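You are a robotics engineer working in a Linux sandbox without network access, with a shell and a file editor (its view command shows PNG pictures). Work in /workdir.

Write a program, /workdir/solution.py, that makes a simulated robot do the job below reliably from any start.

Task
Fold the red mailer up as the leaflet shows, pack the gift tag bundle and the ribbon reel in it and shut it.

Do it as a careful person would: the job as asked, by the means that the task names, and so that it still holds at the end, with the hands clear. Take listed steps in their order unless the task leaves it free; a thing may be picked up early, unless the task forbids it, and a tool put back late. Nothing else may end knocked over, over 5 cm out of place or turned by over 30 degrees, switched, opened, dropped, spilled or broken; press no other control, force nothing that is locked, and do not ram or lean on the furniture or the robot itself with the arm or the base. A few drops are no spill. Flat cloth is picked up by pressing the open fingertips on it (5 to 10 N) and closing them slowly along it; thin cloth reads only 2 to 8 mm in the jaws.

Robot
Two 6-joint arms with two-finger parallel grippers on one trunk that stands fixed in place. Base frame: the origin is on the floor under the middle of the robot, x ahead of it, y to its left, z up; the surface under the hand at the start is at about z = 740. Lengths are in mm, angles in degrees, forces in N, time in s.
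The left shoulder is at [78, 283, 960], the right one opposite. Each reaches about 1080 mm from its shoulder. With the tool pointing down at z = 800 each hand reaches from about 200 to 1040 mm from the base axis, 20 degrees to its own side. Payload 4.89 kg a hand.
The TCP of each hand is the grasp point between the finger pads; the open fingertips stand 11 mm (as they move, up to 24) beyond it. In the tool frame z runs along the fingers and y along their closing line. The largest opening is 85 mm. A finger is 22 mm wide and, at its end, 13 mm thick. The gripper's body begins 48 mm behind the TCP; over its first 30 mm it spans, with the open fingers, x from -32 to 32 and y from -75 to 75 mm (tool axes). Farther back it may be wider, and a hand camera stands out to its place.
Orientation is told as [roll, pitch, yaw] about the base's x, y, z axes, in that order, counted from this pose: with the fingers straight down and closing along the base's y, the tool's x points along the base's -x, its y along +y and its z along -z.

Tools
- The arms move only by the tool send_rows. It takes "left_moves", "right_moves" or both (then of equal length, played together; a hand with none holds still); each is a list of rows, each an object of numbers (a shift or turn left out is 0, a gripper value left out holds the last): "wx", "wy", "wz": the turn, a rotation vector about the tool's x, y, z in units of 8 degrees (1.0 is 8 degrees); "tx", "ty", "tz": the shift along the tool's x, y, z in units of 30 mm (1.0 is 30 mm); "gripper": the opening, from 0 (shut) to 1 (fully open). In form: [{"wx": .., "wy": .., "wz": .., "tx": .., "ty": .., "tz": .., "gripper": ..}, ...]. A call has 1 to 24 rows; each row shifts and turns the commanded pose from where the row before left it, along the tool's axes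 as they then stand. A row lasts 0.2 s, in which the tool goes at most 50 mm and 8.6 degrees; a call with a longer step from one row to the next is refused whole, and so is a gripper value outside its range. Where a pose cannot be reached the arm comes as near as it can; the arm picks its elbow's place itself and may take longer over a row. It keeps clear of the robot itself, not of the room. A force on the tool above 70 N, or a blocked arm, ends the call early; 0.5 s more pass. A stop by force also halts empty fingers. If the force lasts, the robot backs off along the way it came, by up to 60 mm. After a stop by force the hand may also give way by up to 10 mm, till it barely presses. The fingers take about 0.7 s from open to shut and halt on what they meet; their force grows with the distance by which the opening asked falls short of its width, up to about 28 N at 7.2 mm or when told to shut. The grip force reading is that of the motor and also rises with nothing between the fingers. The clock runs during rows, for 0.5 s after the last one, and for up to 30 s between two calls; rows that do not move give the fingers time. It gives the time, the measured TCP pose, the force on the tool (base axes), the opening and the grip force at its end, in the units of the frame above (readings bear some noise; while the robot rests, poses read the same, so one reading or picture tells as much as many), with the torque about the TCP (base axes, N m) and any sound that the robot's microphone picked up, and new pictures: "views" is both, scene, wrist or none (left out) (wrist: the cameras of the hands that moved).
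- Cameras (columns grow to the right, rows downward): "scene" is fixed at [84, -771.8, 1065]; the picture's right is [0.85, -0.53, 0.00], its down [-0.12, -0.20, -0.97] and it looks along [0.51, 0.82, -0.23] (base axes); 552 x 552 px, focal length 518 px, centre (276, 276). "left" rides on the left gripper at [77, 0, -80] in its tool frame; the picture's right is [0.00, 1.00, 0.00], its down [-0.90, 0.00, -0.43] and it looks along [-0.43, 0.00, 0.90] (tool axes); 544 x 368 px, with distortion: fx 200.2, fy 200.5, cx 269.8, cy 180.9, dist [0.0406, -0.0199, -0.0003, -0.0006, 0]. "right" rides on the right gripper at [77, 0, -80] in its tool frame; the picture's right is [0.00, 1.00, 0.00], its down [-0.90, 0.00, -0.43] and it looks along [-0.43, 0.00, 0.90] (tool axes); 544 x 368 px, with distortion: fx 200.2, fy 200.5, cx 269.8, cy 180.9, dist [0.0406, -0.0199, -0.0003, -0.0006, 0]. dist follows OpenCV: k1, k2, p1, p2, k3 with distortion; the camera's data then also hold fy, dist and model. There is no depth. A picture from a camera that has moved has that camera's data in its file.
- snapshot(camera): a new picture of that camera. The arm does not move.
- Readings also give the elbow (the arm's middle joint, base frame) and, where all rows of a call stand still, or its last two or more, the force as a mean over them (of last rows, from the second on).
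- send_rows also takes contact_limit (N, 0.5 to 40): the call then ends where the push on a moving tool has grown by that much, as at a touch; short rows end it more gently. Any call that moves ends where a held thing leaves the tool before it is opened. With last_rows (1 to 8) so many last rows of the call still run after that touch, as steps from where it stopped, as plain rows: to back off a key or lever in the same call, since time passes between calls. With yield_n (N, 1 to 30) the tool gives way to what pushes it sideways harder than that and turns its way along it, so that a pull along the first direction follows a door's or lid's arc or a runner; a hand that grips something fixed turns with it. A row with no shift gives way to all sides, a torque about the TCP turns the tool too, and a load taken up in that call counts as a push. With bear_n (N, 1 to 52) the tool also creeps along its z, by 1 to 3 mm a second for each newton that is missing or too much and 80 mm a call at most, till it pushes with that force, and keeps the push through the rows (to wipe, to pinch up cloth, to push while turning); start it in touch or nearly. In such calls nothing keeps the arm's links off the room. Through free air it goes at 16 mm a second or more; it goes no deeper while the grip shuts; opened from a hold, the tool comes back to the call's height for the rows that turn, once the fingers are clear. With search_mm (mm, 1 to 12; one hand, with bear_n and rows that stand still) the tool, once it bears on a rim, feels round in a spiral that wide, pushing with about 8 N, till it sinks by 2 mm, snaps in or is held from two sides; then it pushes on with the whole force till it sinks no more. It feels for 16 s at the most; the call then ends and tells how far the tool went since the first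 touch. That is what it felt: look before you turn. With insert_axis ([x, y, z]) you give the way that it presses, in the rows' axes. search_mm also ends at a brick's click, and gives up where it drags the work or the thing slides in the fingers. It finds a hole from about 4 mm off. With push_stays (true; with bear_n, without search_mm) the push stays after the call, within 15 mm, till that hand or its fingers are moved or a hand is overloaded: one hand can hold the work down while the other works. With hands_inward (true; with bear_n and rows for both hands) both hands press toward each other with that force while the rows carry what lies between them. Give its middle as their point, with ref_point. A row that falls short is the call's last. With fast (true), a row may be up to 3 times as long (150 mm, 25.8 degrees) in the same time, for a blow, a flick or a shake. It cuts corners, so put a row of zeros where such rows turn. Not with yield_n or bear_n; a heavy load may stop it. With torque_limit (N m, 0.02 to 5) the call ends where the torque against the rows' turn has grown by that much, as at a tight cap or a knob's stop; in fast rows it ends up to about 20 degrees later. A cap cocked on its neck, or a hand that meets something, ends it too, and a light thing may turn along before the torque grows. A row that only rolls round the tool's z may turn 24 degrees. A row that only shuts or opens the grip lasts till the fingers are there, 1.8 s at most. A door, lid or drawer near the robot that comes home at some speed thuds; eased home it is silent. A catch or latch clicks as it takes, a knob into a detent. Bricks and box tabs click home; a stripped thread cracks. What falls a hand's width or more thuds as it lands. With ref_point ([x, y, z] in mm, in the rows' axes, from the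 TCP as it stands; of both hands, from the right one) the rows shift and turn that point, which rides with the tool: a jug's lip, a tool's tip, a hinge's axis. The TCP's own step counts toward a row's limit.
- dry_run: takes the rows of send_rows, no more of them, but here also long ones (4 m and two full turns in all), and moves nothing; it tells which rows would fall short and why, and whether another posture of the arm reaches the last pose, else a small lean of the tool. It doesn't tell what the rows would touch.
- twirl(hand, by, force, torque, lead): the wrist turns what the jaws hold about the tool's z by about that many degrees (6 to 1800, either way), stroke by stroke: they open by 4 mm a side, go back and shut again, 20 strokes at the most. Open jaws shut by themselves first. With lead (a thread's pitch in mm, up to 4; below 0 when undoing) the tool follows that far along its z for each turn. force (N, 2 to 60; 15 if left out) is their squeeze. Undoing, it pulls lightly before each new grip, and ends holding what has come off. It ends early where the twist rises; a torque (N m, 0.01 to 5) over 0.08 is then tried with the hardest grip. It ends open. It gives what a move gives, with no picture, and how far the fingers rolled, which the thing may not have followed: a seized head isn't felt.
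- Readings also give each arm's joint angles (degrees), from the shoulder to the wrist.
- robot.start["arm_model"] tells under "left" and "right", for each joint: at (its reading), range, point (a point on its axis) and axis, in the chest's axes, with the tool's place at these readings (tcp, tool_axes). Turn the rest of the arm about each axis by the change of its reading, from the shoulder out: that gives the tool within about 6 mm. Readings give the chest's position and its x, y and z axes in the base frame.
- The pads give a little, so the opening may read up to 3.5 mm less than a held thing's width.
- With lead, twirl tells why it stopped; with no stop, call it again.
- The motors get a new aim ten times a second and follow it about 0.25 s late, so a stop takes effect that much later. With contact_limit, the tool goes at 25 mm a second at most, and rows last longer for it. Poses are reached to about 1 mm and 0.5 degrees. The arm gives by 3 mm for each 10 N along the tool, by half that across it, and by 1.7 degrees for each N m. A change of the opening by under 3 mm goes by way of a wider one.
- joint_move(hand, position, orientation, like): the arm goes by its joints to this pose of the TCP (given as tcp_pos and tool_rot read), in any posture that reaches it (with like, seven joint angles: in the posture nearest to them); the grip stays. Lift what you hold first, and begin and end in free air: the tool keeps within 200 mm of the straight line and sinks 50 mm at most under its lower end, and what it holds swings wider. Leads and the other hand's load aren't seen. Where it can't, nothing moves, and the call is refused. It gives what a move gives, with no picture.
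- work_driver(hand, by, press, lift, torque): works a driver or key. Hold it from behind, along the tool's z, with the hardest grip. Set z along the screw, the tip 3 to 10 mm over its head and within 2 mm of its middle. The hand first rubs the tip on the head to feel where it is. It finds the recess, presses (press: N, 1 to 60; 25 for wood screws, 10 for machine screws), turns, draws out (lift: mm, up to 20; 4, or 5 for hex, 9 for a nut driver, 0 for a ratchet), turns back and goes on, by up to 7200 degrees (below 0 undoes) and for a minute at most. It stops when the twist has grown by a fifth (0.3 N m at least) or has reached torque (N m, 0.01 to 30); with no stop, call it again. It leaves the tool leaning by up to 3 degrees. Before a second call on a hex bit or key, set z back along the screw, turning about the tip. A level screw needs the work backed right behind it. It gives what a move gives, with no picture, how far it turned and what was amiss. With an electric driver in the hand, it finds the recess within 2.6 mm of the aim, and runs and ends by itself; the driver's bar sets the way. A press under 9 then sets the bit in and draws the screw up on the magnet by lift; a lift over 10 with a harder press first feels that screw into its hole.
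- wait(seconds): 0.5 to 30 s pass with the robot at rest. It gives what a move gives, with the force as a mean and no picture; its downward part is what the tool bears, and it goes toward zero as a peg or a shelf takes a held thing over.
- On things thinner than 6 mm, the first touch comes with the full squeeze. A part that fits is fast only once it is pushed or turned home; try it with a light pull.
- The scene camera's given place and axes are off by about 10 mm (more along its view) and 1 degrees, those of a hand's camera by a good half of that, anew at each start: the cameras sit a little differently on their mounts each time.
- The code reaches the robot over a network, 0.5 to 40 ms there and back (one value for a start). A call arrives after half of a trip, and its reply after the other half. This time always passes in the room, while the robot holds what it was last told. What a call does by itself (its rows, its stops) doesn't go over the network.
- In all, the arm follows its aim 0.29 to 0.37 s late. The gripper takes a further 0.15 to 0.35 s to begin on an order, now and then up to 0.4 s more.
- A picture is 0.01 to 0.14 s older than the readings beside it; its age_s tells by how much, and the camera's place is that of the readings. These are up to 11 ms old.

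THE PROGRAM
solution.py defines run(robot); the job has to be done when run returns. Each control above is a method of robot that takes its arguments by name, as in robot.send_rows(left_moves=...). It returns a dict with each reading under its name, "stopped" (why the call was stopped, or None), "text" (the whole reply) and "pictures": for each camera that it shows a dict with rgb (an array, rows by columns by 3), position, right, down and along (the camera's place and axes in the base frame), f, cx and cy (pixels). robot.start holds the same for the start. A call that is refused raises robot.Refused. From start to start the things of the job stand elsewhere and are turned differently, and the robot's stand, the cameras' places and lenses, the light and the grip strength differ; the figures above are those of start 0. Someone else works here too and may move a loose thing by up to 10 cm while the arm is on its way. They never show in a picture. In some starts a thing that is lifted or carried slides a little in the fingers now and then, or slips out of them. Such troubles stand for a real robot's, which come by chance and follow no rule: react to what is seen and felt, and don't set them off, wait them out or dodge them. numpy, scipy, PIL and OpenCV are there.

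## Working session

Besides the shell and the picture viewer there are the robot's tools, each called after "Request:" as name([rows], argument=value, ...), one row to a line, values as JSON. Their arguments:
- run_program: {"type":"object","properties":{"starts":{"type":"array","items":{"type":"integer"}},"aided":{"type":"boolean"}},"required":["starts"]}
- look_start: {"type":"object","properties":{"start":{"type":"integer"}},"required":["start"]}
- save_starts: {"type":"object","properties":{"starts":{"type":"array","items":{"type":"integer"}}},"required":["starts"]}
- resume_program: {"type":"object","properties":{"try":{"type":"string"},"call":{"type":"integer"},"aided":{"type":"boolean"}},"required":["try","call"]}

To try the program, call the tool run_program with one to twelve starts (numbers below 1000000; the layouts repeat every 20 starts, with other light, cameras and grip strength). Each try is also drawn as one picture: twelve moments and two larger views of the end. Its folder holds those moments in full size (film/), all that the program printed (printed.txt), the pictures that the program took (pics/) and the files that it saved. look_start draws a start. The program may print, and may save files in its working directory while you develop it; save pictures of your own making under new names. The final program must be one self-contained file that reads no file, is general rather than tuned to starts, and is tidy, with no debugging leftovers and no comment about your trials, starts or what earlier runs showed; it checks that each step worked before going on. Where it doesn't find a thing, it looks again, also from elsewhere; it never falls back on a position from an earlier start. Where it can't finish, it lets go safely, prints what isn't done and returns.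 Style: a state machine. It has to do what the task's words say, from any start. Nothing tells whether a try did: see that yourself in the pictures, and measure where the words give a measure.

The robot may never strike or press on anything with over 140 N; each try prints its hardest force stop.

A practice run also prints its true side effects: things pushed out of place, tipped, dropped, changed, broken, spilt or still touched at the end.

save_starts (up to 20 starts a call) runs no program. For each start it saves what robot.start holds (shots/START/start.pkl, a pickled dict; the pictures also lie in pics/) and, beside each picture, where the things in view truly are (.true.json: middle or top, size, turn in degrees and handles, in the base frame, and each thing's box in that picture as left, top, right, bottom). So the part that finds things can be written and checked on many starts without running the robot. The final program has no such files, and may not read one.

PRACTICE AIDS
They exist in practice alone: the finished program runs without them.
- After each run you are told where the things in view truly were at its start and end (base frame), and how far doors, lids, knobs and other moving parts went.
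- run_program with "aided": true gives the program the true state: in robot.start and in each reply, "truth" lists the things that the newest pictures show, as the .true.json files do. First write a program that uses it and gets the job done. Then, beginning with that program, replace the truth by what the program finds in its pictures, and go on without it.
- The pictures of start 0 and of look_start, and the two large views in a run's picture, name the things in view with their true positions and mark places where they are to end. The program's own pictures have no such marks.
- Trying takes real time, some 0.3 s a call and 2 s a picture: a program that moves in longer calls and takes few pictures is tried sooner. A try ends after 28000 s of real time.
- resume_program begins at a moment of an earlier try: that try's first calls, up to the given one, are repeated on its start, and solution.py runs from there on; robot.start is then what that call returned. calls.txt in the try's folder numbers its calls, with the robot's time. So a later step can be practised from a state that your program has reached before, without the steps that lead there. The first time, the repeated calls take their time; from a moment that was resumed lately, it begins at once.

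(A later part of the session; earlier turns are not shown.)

View /workdir/my/scenes0.png

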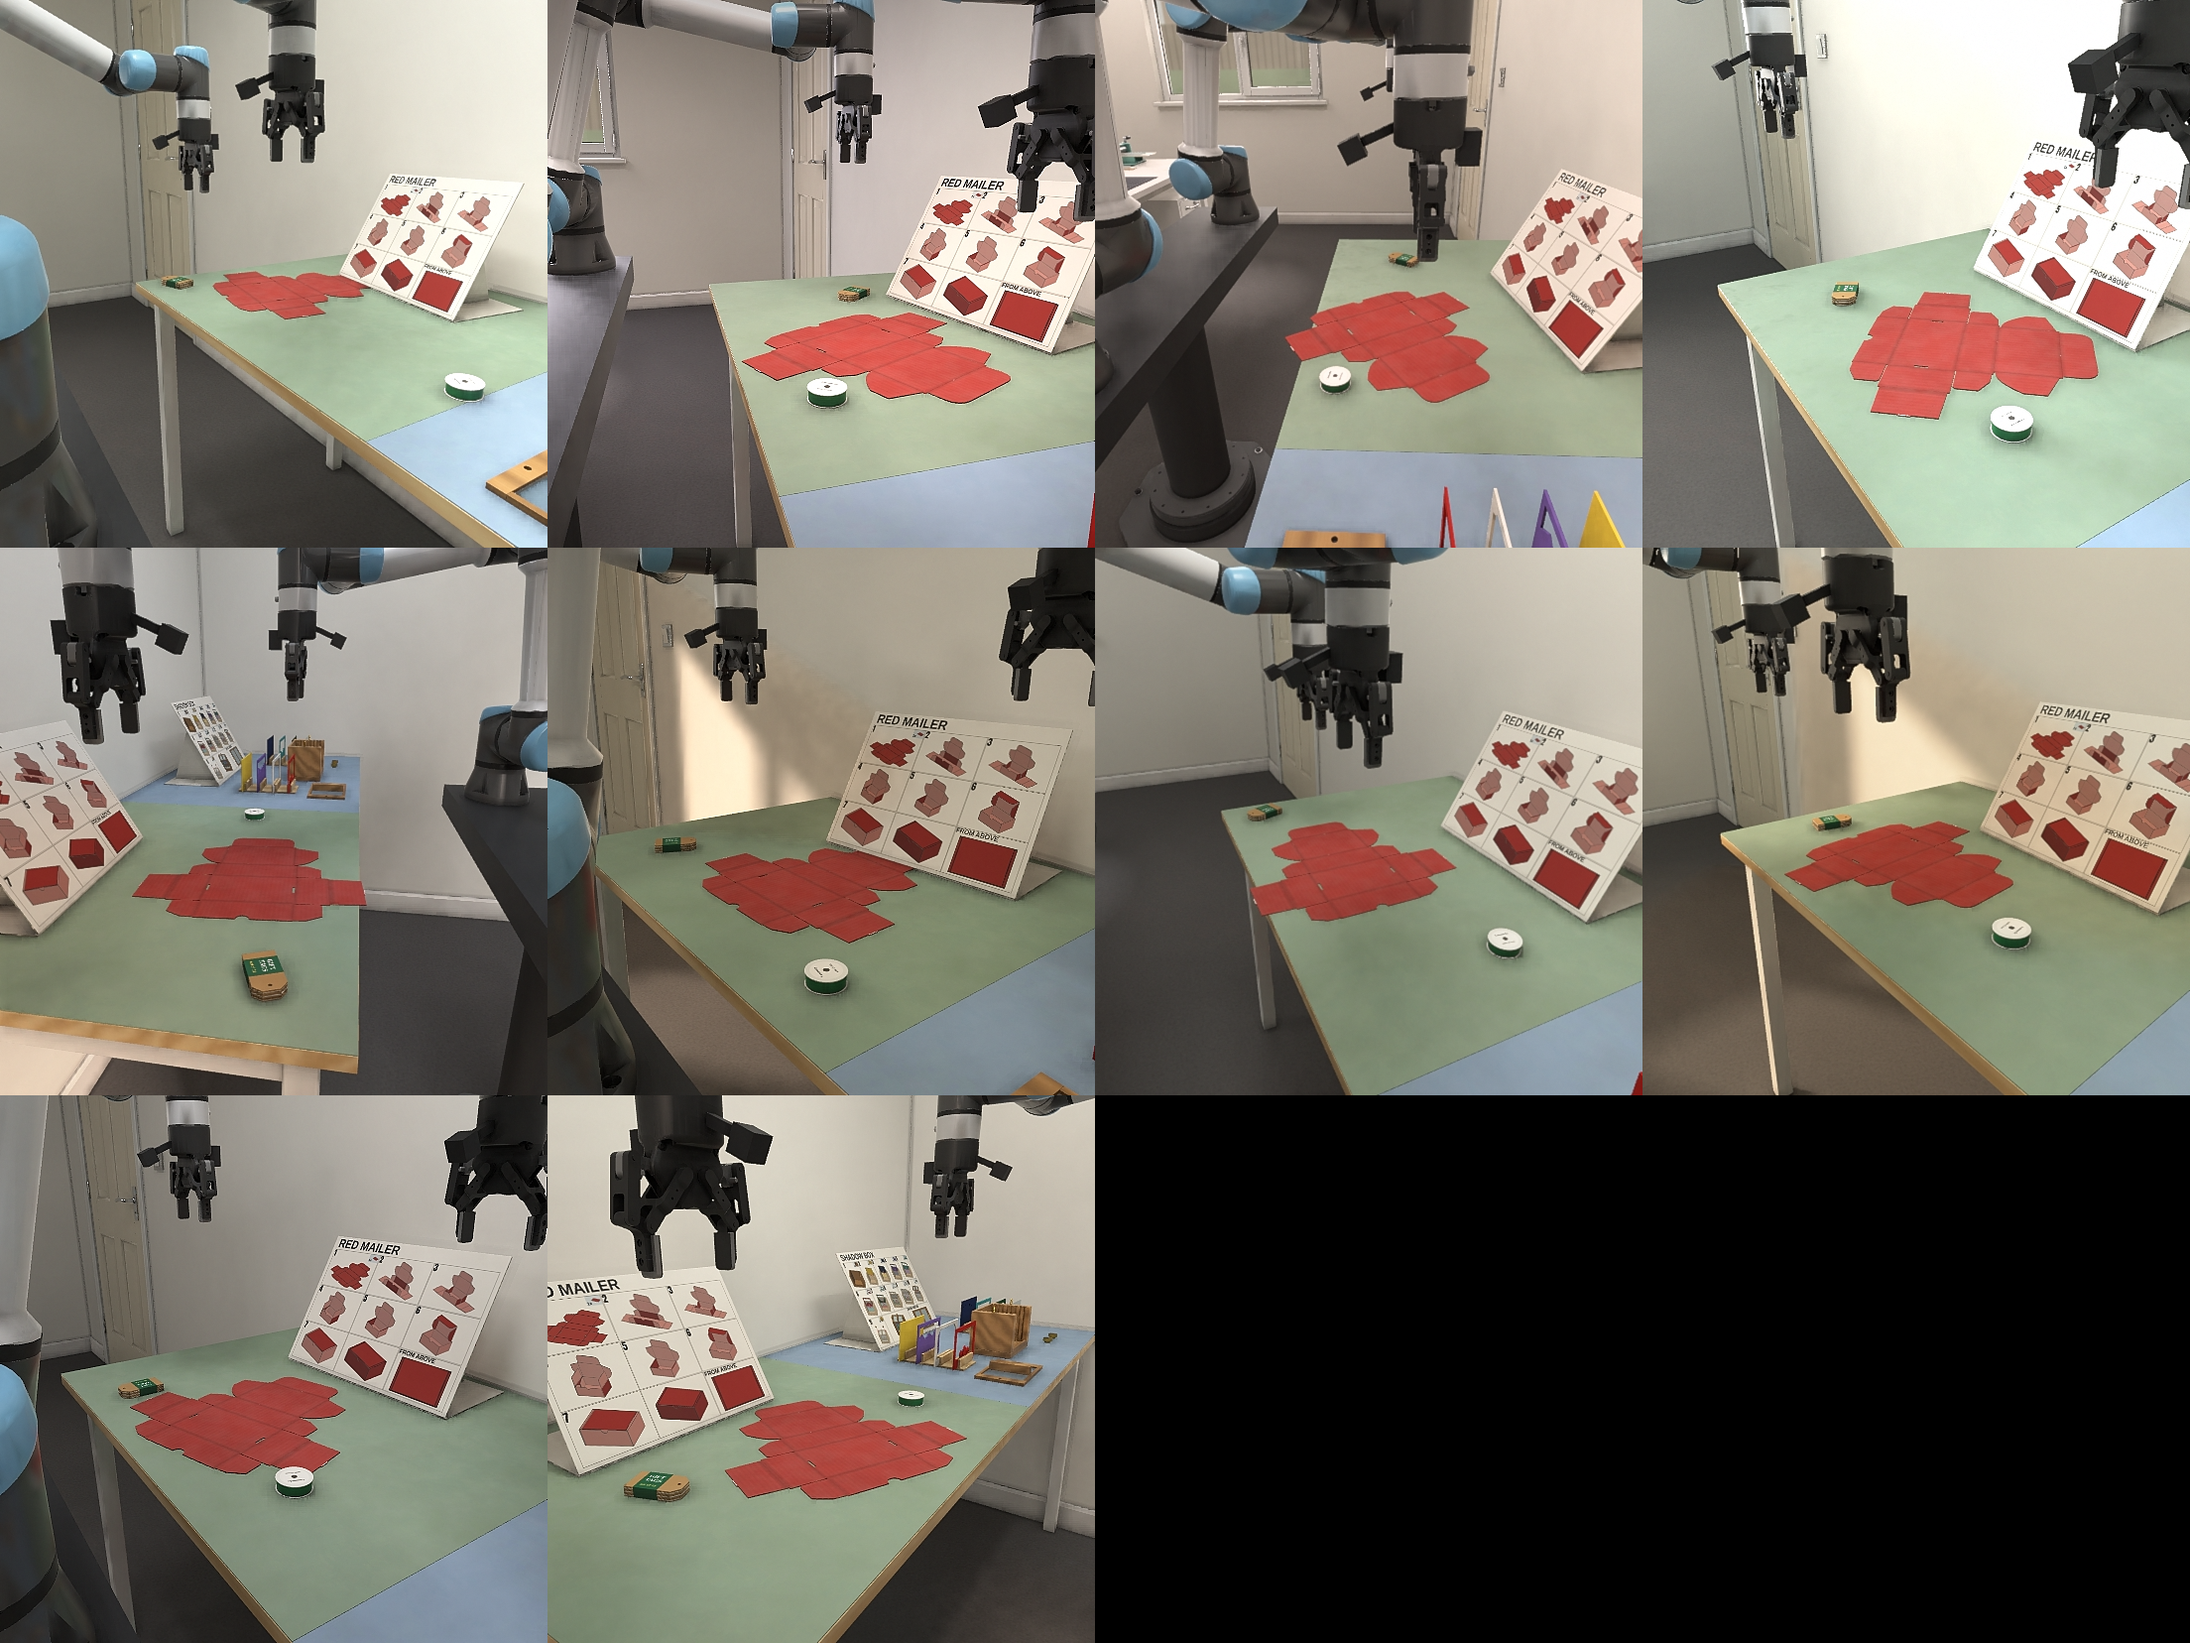

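View /workdir/my/scenes1.png

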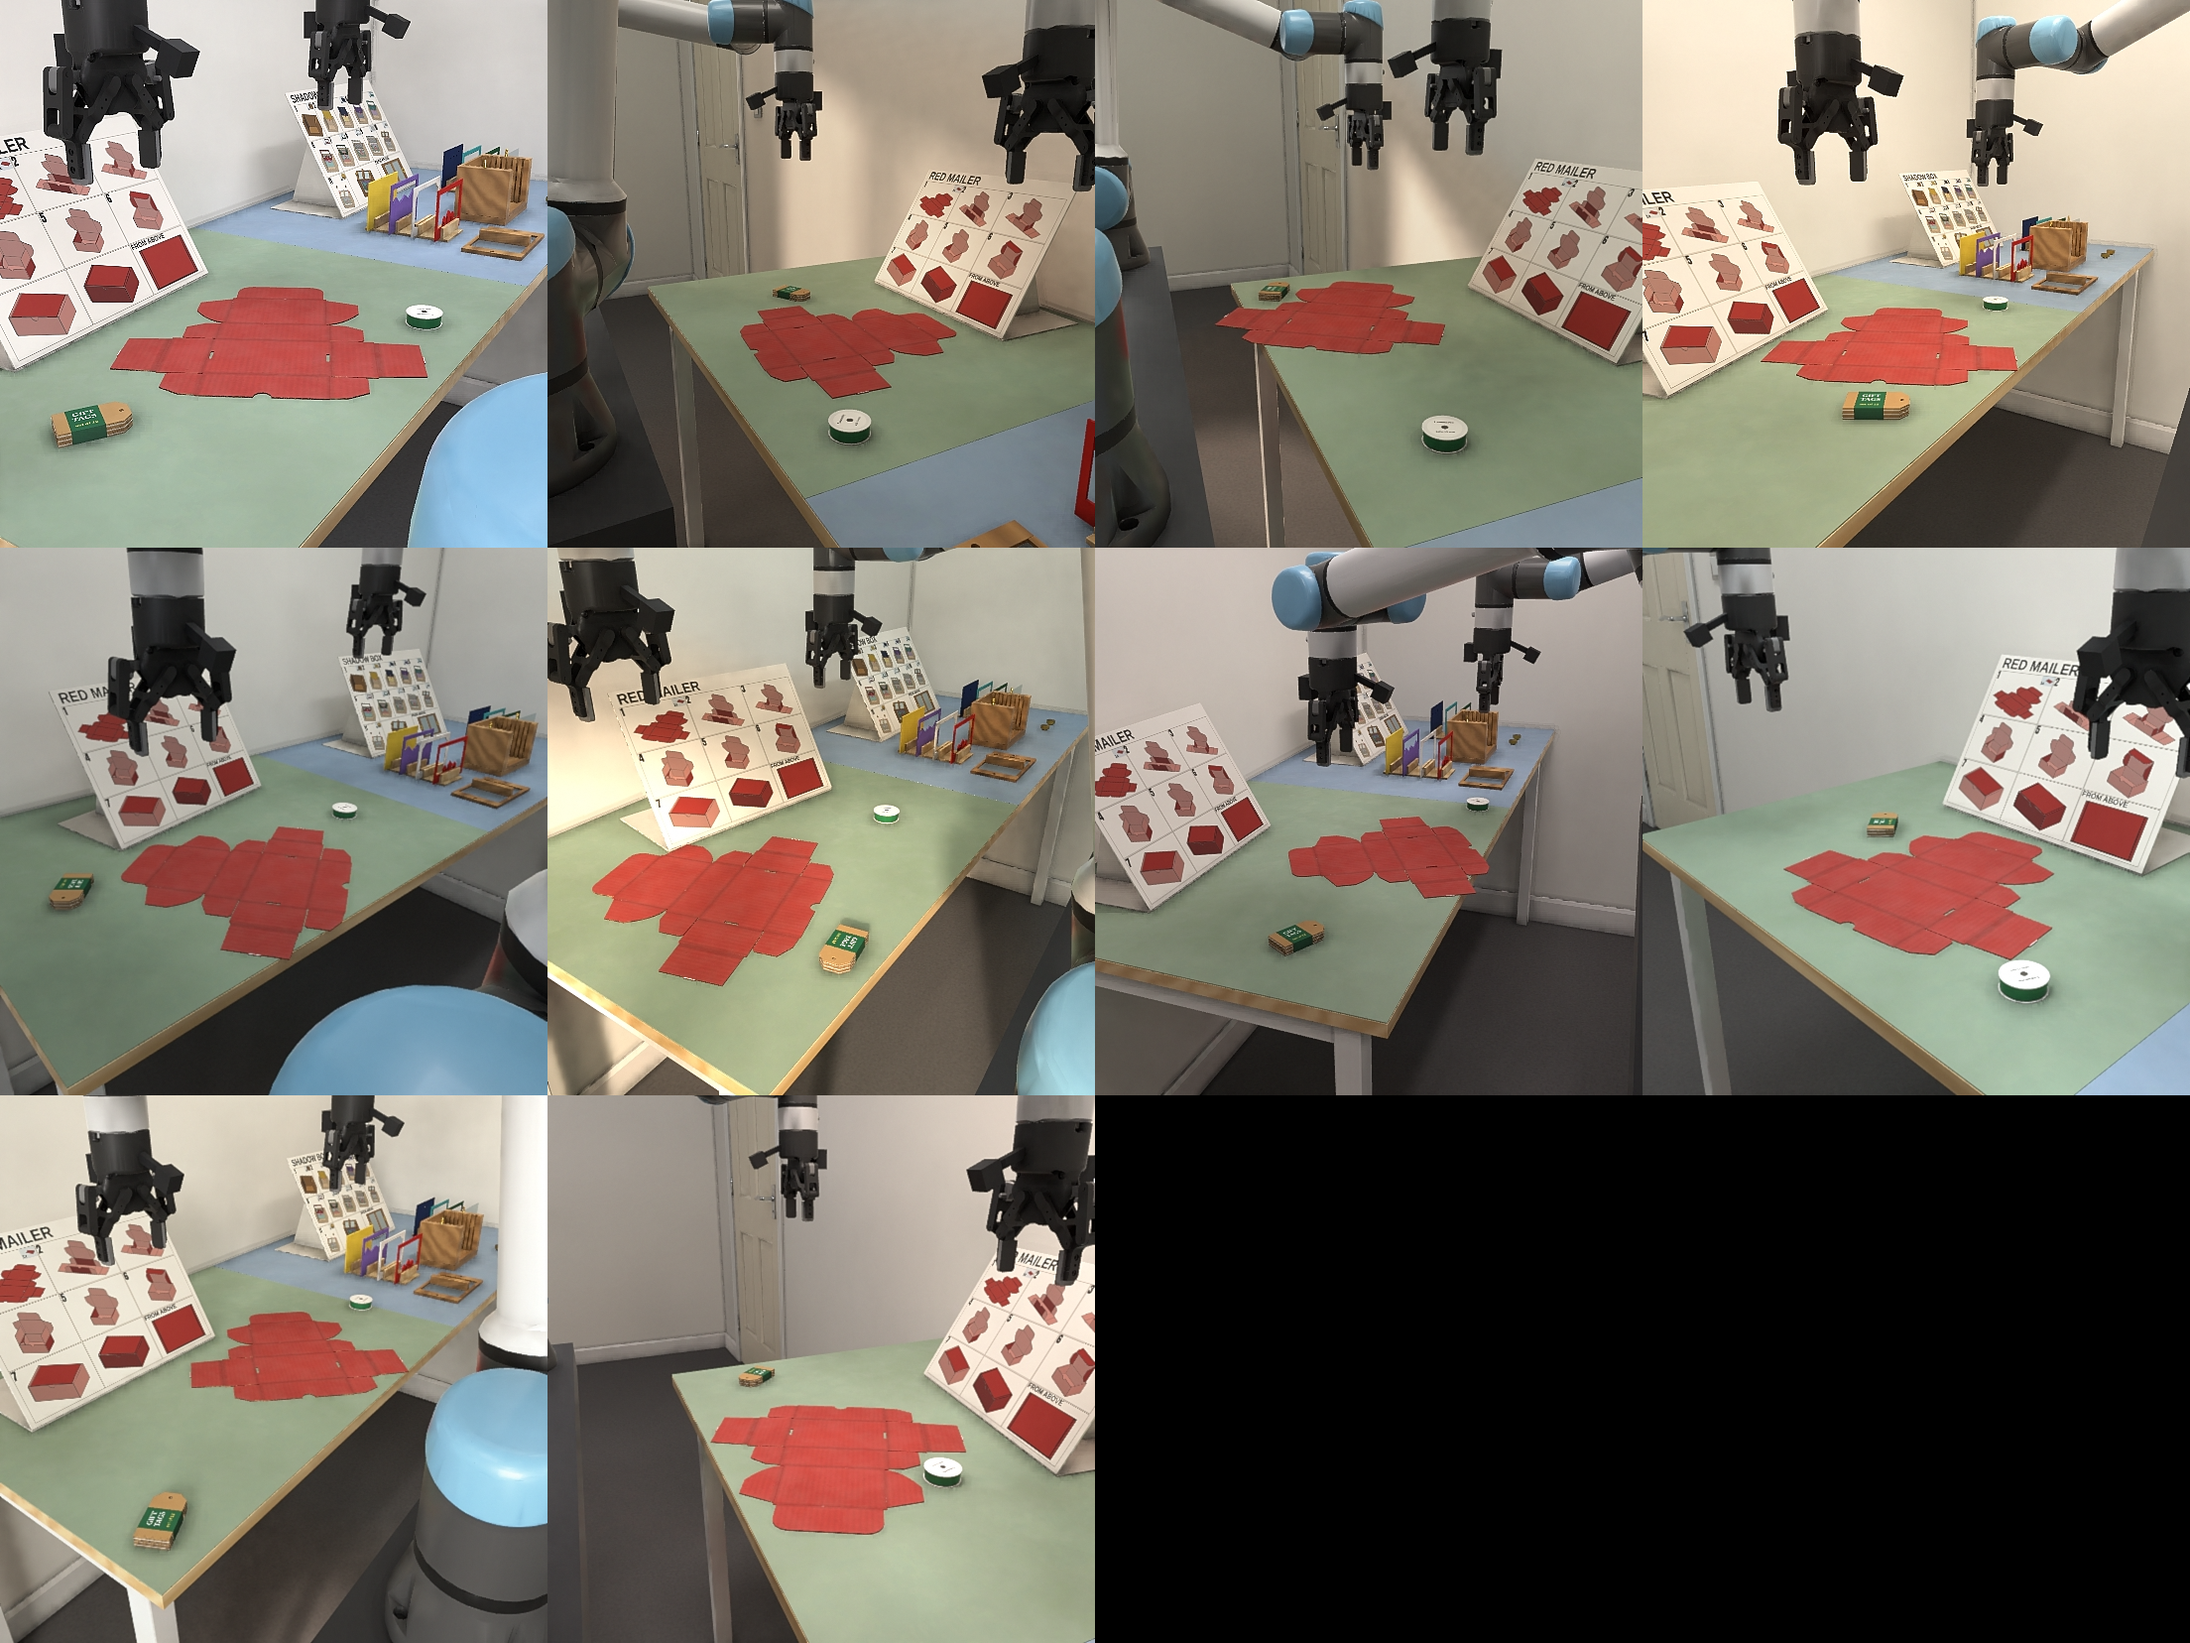

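```bash
cd /workdir; python3 - <<'E'
import json
th={}
for s in [17]:
    for c in ['scene','left','right']:
        for t in json.load(open(f'shots/{s}/pics/000_{c}.true.json'))['things']:
            th.setdefault(t['name'],t)
import numpy as np
# all parts in the mailer's own frame, averaged over the starts
from collections import defaultdict
acc=defaultdict(list)
for s in range(20):
    th={}
    for c in ['scene','left','right']:
        for t in json.load(open(f'shots/{s}/pics/000_{c}.true.json'))['things']:
            th.setdefault(t['name'],t)
    m=th['red mailer']; c=np.array(m['centre']); a=np.radians(m['yaw'])
    R=np.array([[np.cos(a),np.sin(a),0],[-np.sin(a),np.cos(a),0],[0,0,1]])
    for n,t in th.items():
        if 'pivot' in t:
            acc[n].append(np.r_[R@(np.array(t['centre'])-c),R@(np.array(t['pivot'])-c),R@np.array(t['axis']),R@(np.array(t.get('handles',[c])[0])-c),t['shut_open'],t['now']])
np.set_printoptions(precision=1,suppress=True,linewidth=200)
for n,v in sorted(acc.items()): print(n.ljust(30),len(v),np.mean(v,0))
E
```

```text
red mailer back wall           14 [-0.3 79.8  0.  -0.3 51.1  0.   1.   0.   0.   0.   0.   0.  90.   0.   0. ]
red mailer front wall          12 [  0.1 -78.8  -0.1   0.1 -50.8   0.   -1.   -0.    0.    0.    0.    0.   90.    0.    0. ]
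red mailer left back ear       13 [-100.8   77.6    0.2  -78.7   79.8    0.2   -0.     1.     0.  -117.4   73.8    0.2   90.     0.     0. ]
red mailer left front ear      18 [-100.5  -78.     0.1  -78.3  -80.1    0.    -0.     1.     0.  -117.3  -74.1    0.1   90.     0.     0. ]
red mailer left inner wall     16 [-170.3   -0.1    0.  -142.7    0.1    0.    -0.     1.     0.  -191.1   -0.1    0.    90.     0.     0. ]
red mailer left lid wing       14 [ -93.9  158.8    0.1  -72.8  157.     0.1   -0.     1.     0.  -114.   169.2    0.2   90.     0.     0. ]
red mailer left outer wall     17 [-109.6   -0.1    0.1  -80.9   -0.2    0.1   -0.     1.     0.     0.     0.     0.    90.     0.    -0. ]
red mailer left wall top       17 [-140.4   -0.1    0.  -137.9   -0.     0.    -0.     1.     0.     0.     0.     0.    90.     0.     0. ]
red mailer lid                 15 [ -0.6 158.1   0.1  -0.2 108.3   0.    1.    0.    0.    0.    0.    0.   90.    0.    0. ]
red mailer right back ear      12 [100.5  78.3   0.   78.4  80.2   0.    0.   -1.    0.  117.2  74.3   0.   90.    0.    0. ]
red mailer right front ear     8 [100.7 -77.5  -0.1  78.5 -79.9  -0.1   0.   -1.   -0.  117.6 -73.6  -0.1  90.    0.    0. ]
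red mailer right inner wall    10 [170.4   0.2   0.  142.6   0.3   0.    0.   -1.   -0.  190.9   0.2  -0.1  90.    0.    0. ]
red mailer right lid wing      13 [ 93.4 159.3   0.   72.2 157.4   0.    0.   -1.    0.  113.3 169.5   0.   90.    0.    0. ]
red mailer right outer wall    10 [109.5   0.3   0.   80.9   0.4   0.    0.   -1.   -0.    0.    0.    0.   90.    0.    0. ]
red mailer right wall top      9 [140.3   0.6   0.  137.8   0.1   0.    0.   -1.   -0.    0.    0.    0.   90.    0.    0. ]
red mailer tuck flap           14 [ -0.5 233.2   0.   -0.5 207.8   0.    1.    0.    0.   -0.6 250.9   0.   90.    0.    0. ]
```

```bash
cd /workdir; cat > solution.py <<'E'
import numpy as np, json
from scipy.spatial.transform import Rotation as Rot
R0=np.diag([-1.,1,-1])
def rpy(r,p,y): return Rot.from_euler('xyz',[r,p,y],degrees=True).as_matrix()@R0
def pose(rd,h): return np.array(rd[h+'_tcp_pos']),rpy(*rd[h+'_tool_rot'])
def rows_to(p,R,p1,R1,g=None,n=None):
    rv=Rot.from_matrix(R.T@R1).as_rotvec()
    if n is None: n=int(max(1,np.ceil(np.linalg.norm(p1-p)/45),np.ceil(np.degrees(np.linalg.norm(rv))/8)))
    out=[]
    for i in range(n):
        Ri=R@Rot.from_rotvec(rv*i/n).as_matrix()
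        t=Ri.T@(p1-p)/n/30; w=np.degrees(rv)/n/8
        r=dict(tx=t[0],ty=t[1],tz=t[2],wx=w[0],wy=w[1],wz=w[2])
        r={k:float(v) for k,v in r.items()}
        if g is not None: r['gripper']=g
        out.append(r)
    return out
def run(robot):
    rd=robot.start
    print([a for a in dir(robot) if not a.startswith('_')])
    def go(h,p1,R1,g=None,views='wrist',**k):
        nonlocal rd
        p,R=pose(rd,h)
        rd=robot.send_rows(**{h+'_moves':rows_to(p,R,np.array(p1,float),R1,g)},views=views,**k)
        print(h,p1,rd[h+'_tcp_pos'],rd[h+'_tool_rot'],rd['stopped'],rd['time'])
        return rd
    go('left',[550,350,1050],rpy(0,0,0),views='none')
    go('right',[760,-136,1000],rpy(0,-45,-12),views='both')
    print(rd['text'])
    print({k:v for k,v in rd.items() if k not in('pictures','text')})
    go('right',[740,-136,900],rpy(0,-60,-12))
    go('right',[600,-300,1050],rpy(0,0,0),views='none')
    go('left',[630,130,900],rpy(0,10,17),views='wrist')
    go('left',[600,114,820],rpy(0,10,17),views='wrist')
    go('left',[750,160,820],rpy(0,10,17),views='wrist')
    go('left',[600,260,800],rpy(0,10,17),views='wrist')
    go('left',[480,350,850],rpy(0,0,0),g=0.0,views='both')
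    go('left',[480,350,850],rpy(0,0,90),g=0.0,views='both')
E
```

```text
(no output)
```

Request:
run_program(starts=[15], aided=true)

```text
start 15: the program ran to its end; ended at 19 s after 10 calls; force stops 0; side effects: none; picture: runs/002_start15/film.png
truly, at the start (base frame, mm): red mailer middle [592.0, 114.0, 741.0], turned -73.0 degrees; gift tag bundle middle [399.0, 152.0, 748.0], turned 99.0 degrees; red mailer inside top [595.0, 115.0, 742.0], turned -73.0 degrees; ribbon reel middle [552.0, -259.0, 749.0], turned -157.0 degrees; mailer leaflet middle [862.0, -136.0, 873.0], turned -102.0 degrees; red mailer left back ear middle [637.0, 233.0, 741.0], turned to 0.0 degrees (shut 90.0, open 0.0); red mailer right inner wall middle [641.0, -49.0, 741.0], turned to 0.0 degrees (shut 90.0, open 0.0); red mailer left lid wing middle [717.0, 250.0, 741.0], turned to 0.0 degrees (shut 90.0, open 0.0); red mailer left wall top middle [551.0, 249.0, 741.0], turned to 0.0 degrees (shut 90.0, open 0.0); red mailer left outer wall middle [560.0, 219.0, 741.0], turned to -0.0 degrees (shut 90.0, open 0.0); red mailer left inner wall middle [543.0, 277.0, 741.0], turned to 0.0 degrees (shut 90.0, open 0.0); red mailer right wall top middle [632.0, -20.0, 741.0], turned to 0.0 degrees (shut 90.0, open 0.0); red mailer back wall middle [668.0, 137.0, 741.0], turned to 0.0 degrees (shut 90.0, open 0.0); red mailer lid middle [743.0, 160.0, 741.0], turned to 0.0 degrees (shut 90.0, open 0.0); red mailer left front ear middle [488.0, 188.0, 741.0], turned to 0.0 degrees (shut 90.0, open 0.0); red mailer right outer wall middle [623.0, 9.0, 741.0], turned to 0.0 degrees (shut 90.0, open 0.0)
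truly, at the end (base frame, mm): red mailer middle [592.0, 114.0, 741.0], turned -73.0 degrees; gift tag bundle middle [399.0, 152.0, 748.0], turned 99.0 degrees; red mailer inside top [595.0, 115.0, 742.0], turned -73.0 degrees; ribbon reel middle [552.0, -259.0, 749.0], turned -157.0 degrees; red mailer left inner wall middle [543.0, 277.0, 741.0], turned to 0.0 degrees (shut 90.0, open 0.0); red mailer left wall top middle [551.0, 249.0, 741.0], turned to 0.0 degrees (shut 90.0, open 0.0); red mailer left outer wall middle [560.0, 219.0, 741.0], turned to -0.0 degrees (shut 90.0, open 0.0); red mailer left front ear middle [488.0, 188.0, 741.0], turned to 0.0 degrees (shut 90.0, open 0.0); red mailer left back ear middle [637.0, 233.0, 741.0], turned to 0.0 degrees (shut 90.0, open 0.0); red mailer left lid wing middle [717.0, 250.0, 741.0], turned to 0.0 degrees (shut 90.0, open 0.0); red mailer front wall middle [516.0, 91.0, 741.0], turned to -0.0 degrees (shut 90.0, open 0.0); red mailer back wall middle [668.0, 137.0, 741.0], turned to 0.0 degrees (shut 90.0, open 0.0); red mailer lid middle [743.0, 160.0, 741.0], turned to 0.0 degrees (shut 90.0, open 0.0); red mailer right front ear middle [546.0, -4.0, 741.0], turned to -0.0 degrees (shut 90.0, open 0.0); mailer leaflet middle [862.0, -136.0, 873.0], turned -102.0 degrees; red mailer right outer wall middle [623.0, 9.0, 741.0], turned to 0.0 degrees (shut 90.0, open 0.0)
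truly, parts that move: red mailer left back ear turns from 90 (shut) to 0 (open) degrees: 0 at the start, 0 to 0 on the way, 0 at the end; red mailer right inner wall turns from 90 (shut) to 0 (open) degrees: 0 at the start, 0 to 0 on the way, 0 at the end; red mailer left lid wing turns from 90 (shut) to 0 (open) degrees: 0 at the start, 0 to 0 on the way, 0 at the end; red mailer left wall top turns from 90 (shut) to 0 (open) degrees: 0 at the start, 0 to 0 on the way, 0 at the end; red mailer left outer wall turns from 90 (shut) to 0 (open) degrees: -0 at the start, -0 to -0 on the way, -0 at the end; red mailer left inner wall turns from 90 (shut) to 0 (open) degrees: 0 at the start, 0 to 0 on the way, 0 at the end; red mailer right wall top turns from 90 (shut) to 0 (open) degrees: 0 at the start, 0 to 0 on the way, 0 at the end; red mailer back wall turns from 90 (shut) to 0 (open) degrees: 0 at the start, 0 to 0 on the way, 0 at the end
t_open': [90.0, 0.0]}, {'name': 'red mailer left inner wall', 'centre': [543.0, 277.0, 741.0], 'handles': [[537.0, 297.0, 741.0]], 'moves': 'turns', 'axis': [0.96, 0.29, 0.0], 'pivot': [551.0, 251.0, 741.0], 'now': 0.0, 'shut_open': [90.0, 0.0]}, {'name': 'red mailer right back ear', 'centre': [695.0, 40.0, 741.0], 'handles': [[696.0, 23.0, 741.0]], 'moves': 'turns', 'axis': [-0.96, -0.29, 0.0], 'pivot': [691.0, 62.0, 741.0], 'now': 0.0, 'shut_open': [90.0, 0.0]}, {'name': 'red mailer left wall top', 'centre': [551.0, 249.0, 741.0], 'moves': 'turns', 'axis': [0.96, 0.29, 0.0], 'pivot': [552.0, 246.0, 741.0], 'now': 0.0, 'shut_open': [90.0, 0.0]}, {'name': 'red mailer right outer wall', 'centre': [623.0, 9.0, 741.0], 'moves': 'turns', 'axis': [-0.96, -0.29, 0.0], 'pivot': [615.0, 37.0, 741.0], 'now': 0.0, 'shut_open': [90.0, 0.0]},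 {'name': 'red mailer right lid wing', 'centre': [771.0, 70.0, 741.0], 'handles': [[786.0, 54.0, 741.0]], 'moves': 'turns', 'axis': [-0.96, -0.29, 0.0], 'pivot': [763.0, 90.0, 741.0], 'now': 0.0, 'shut_open': [90.0, 0.0]}, {'name': 'red mailer left outer wall', 'centre': [560.0, 219.0, 741.0], 'moves': 'turns', 'axis': [0.96, 0.29, 0.0], 'pivot': [568.0, 192.0, 741.0], 'now': -0.0, 'shut_open': [90.0, 0.0]}, {'name': 'red mailer left back ear', 'centre': [637.0, 233.0, 741.0], 'handles': [[629.0, 248.0, 741.0]], 'moves': 'turns', 'axis': [0.96, 0.29, 0.0], 'pivot': [646.0, 212.0, 741.0], 'now': 0.0, 'shut_open': [90.0, 0.0]}, {'name': 'red mailer left front ear', 'centre': [488.0, 188.0, 741.0], 'handles': [[487.0, 205.0, 741.0]], 'moves': 'turns', 'axis': [0.96, 0.29, 0.0], 'pivot': [492.0, 166.0, 741.0], 'now': 0.0, 'shut_open': [90.0, 0.0]}, {'name': 'red mailer right front ear', 'centre': [546.0, -4.0, 741.0], 'handles': [[554.0, -19.0, 741.0]], 'moves': 'turns', 'axis': [-0.96, -0.29, 0.0], 'pivot': [538.0, 16.0, 741.0], 'now': -0.0, 'shut_open': [90.0, 0.0]}]}
right [740, -136, 900] [742.1, -135.7, 900.1] [-0.1, -59.7, -11.8] None 4.5
right [600, -300, 1050] [596.5, -302.9, 1051.1] [0.0, -0.3, 0.2] None 6.9
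left [630, 130, 900] [628.9, 130.0, 901.6] [-0.2, 9.9, 16.8] None 9.8
left [600, 114, 820] [601.7, 112.7, 819.0] [0.4, 10.1, 17.3] None 10.9
left [750, 160, 820] [750.4, 162.3, 820.0] [-0.1, 10.1, 17.2] None 13.2
left [600, 260, 800] [599.5, 257.9, 800.3] [-0.3, 9.9, 16.7] None 14.9
left [480, 350, 850] [479.5, 349.7, 848.7] [0.3, -0.1, 0.1] None 16.4
left [480, 350, 850] [479.8, 350.3, 850.1] [0.2, -0.1, 89.7] None 19.4
```

```bash
cd /workdir; ls -R runs/002_start15; cut -c1-400 runs/002_start15/printed.txt; cat runs/002_start15/calls.txt | cut -c1-200
```

```text
runs/002_start15:
calls.txt
film
film.png
pics
printed.txt
solution.py

runs/002_start15/film:
00_0s.png
01_3s.png
02_3s.png
03_10s.png
04_10s.png
05_15s.png
06_15s.png
07_16s.png
08_16s.png
09_19s.png
10_19s.png
11_19s.png

runs/002_start15/pics:
000_left.json
000_left.png
000_right.json
000_right.png
000_scene.json
000_scene.png
002_right.json
002_right.png
002_scene.json
002_scene.png
003_right.json
003_right.png
005_left.json
005_left.png
007_left.json
007_left.png
008_left.json
008_left.png
009_left.json
009_left.png
011_left.json
011_left.png
011_scene.json
011_scene.png
012_left.json
012_left.png
012_scene.json
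012_scene.png
['Refused', 'start']
left [550, 350, 1050] [550.1, 351.4, 1050.9] [-0.1, -0.1, 0.0] None 1.4
right [760, -136, 1000] [760.7, -135.8, 999.3] [0.0, -45.1, -12.2] None 3.3
time: 3.3
left_tcp_pos: [549.7, 351.6, 1051.1]
left_tool_rot: [0.0, 0.0, 0.0]
left_force: [-0.4, 1.0, 0.0]
left_ft_torque: [0.01, -0.04, -0.03]
left_opening: 85.1
left_grasp_force: 0.0
left_joint angles: [-7.8, -0.7, 0.0, 104.2, 103.6, 90.0, -7.8]
left_elbow: [58.7, 412.8, 1385.8]
right_tcp_pos: [760.7, -135.8, 999.3]
right_tool_rot: [0.0, -45.1, -12.2]
right_force: [-0.2, -0.5, -0.1]
right_ft_torque: [-0.03, -0.02, 0.0]
right_opening: 85.0
right_grasp_force: 0.0
right_joint angles: [18.6, 29.6, 0.0, 95.2, 165.6, 111.2, 22.8]
right_elbow: [255.4, -344.0, 1330.4]
right joints allow a turn about the tool's z of: [150.0, -190.0]
chest position: [-0.1, -0.1, 960.1]
chest axes: [[1.0, 0.0, 0.0], [0.0, 1.0, 0.0], [0.0, 0.0, 1.0]]
{'stopped': None, 'time': 3.3, 'left_tcp_pos': [549.7, 351.6, 1051.1], 'left_tool_rot': [0.0, 0.0, 0.0], 'left_force': [-0.4, 1.0, 0.0], 'left_ft_torque': [0.01, -0.04, -0.03], 'left_opening': 85.1, 'left_grasp_force': 0.0, 'left_joint angles': [-7.8, -0.7, 0.0, 104.2, 103.6, 90.0, -7.8], 'left_elbow': [58.7, 412.8, 1385.8], 'right_tcp_pos': [760.7, -135.8, 999.3], 'right_tool_rot': [0.0, -45.1, -
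right [740, -136, 900] [742.1, -135.7, 900.1] [-0.1, -59.7, -11.8] None 4.5
right [600, -300, 1050] [596.5, -302.9, 1051.1] [0.0, -0.3, 0.2] None 6.9
left [630, 130, 900] [628.9, 130.0, 901.6] [-0.2, 9.9, 16.8] None 9.8
left [600, 114, 820] [601.7, 112.7, 819.0] [0.4, 10.1, 17.3] None 10.9
left [750, 160, 820] [750.4, 162.3, 820.0] [-0.1, 10.1, 17.2] None 13.2
left [600, 260, 800] [599.5, 257.9, 800.3] [-0.3, 9.9, 16.7] None 14.9
left [480, 350, 850] [479.5, 349.7, 848.7] [0.3, -0.1, 0.1] None 16.4
left [480, 350, 850] [479.8, 350.3, 850.1] [0.2, -0.1, 89.7] None 19.4
1 1.4 s send_rows
2 3.3 s send_rows
3 4.5 s send_rows
4 6.9 s send_rows
5 9.8 s send_rows
6 10.9 s send_rows
7 13.2 s send_rows
8 14.9 s send_rows
9 16.4 s send_rows
10 19.4 s send_rows
```

```bash
cd /workdir; cat > my/mont.py <<'E'
import sys
from PIL import Image, ImageDraw
# usage: mont.py out cols scale files...
out=sys.argv[1]; cols=int(sys.argv[2]); sc=float(sys.argv[3]); fs=sys.argv[4:]
ims=[Image.open(f).convert('RGB') for f in fs]
ims=[i.resize((int(i.width*sc),int(i.height*sc)),Image.LANCZOS) for i in ims]
w=max(i.width for i in ims); h=max(i.height for i in ims)
W=Image.new('RGB',(w*cols,h*((len(ims)+cols-1)//cols)))
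for k,i in enumerate(ims):
    ImageDraw.Draw(i).text((3,3),fs[k].split('/')[-1][:-4],fill=(255,255,0))
    W.paste(i,(w*(k%cols),h*(k//cols)))
W.save(out)
E
P=runs/002_start15/pics; python3 my/mont.py my/a.png 1 2.5 $P/002_right.png; python3 my/mont.py my/b.png 2 1.6 $P/005_left.png $P/007_left.png $P/008_left.png $P/009_left.png;  python3 my/mont.py my/c.png 2 1.4 $P/011_scene.png $P/012_scene.png
```

```text
(no output)
```

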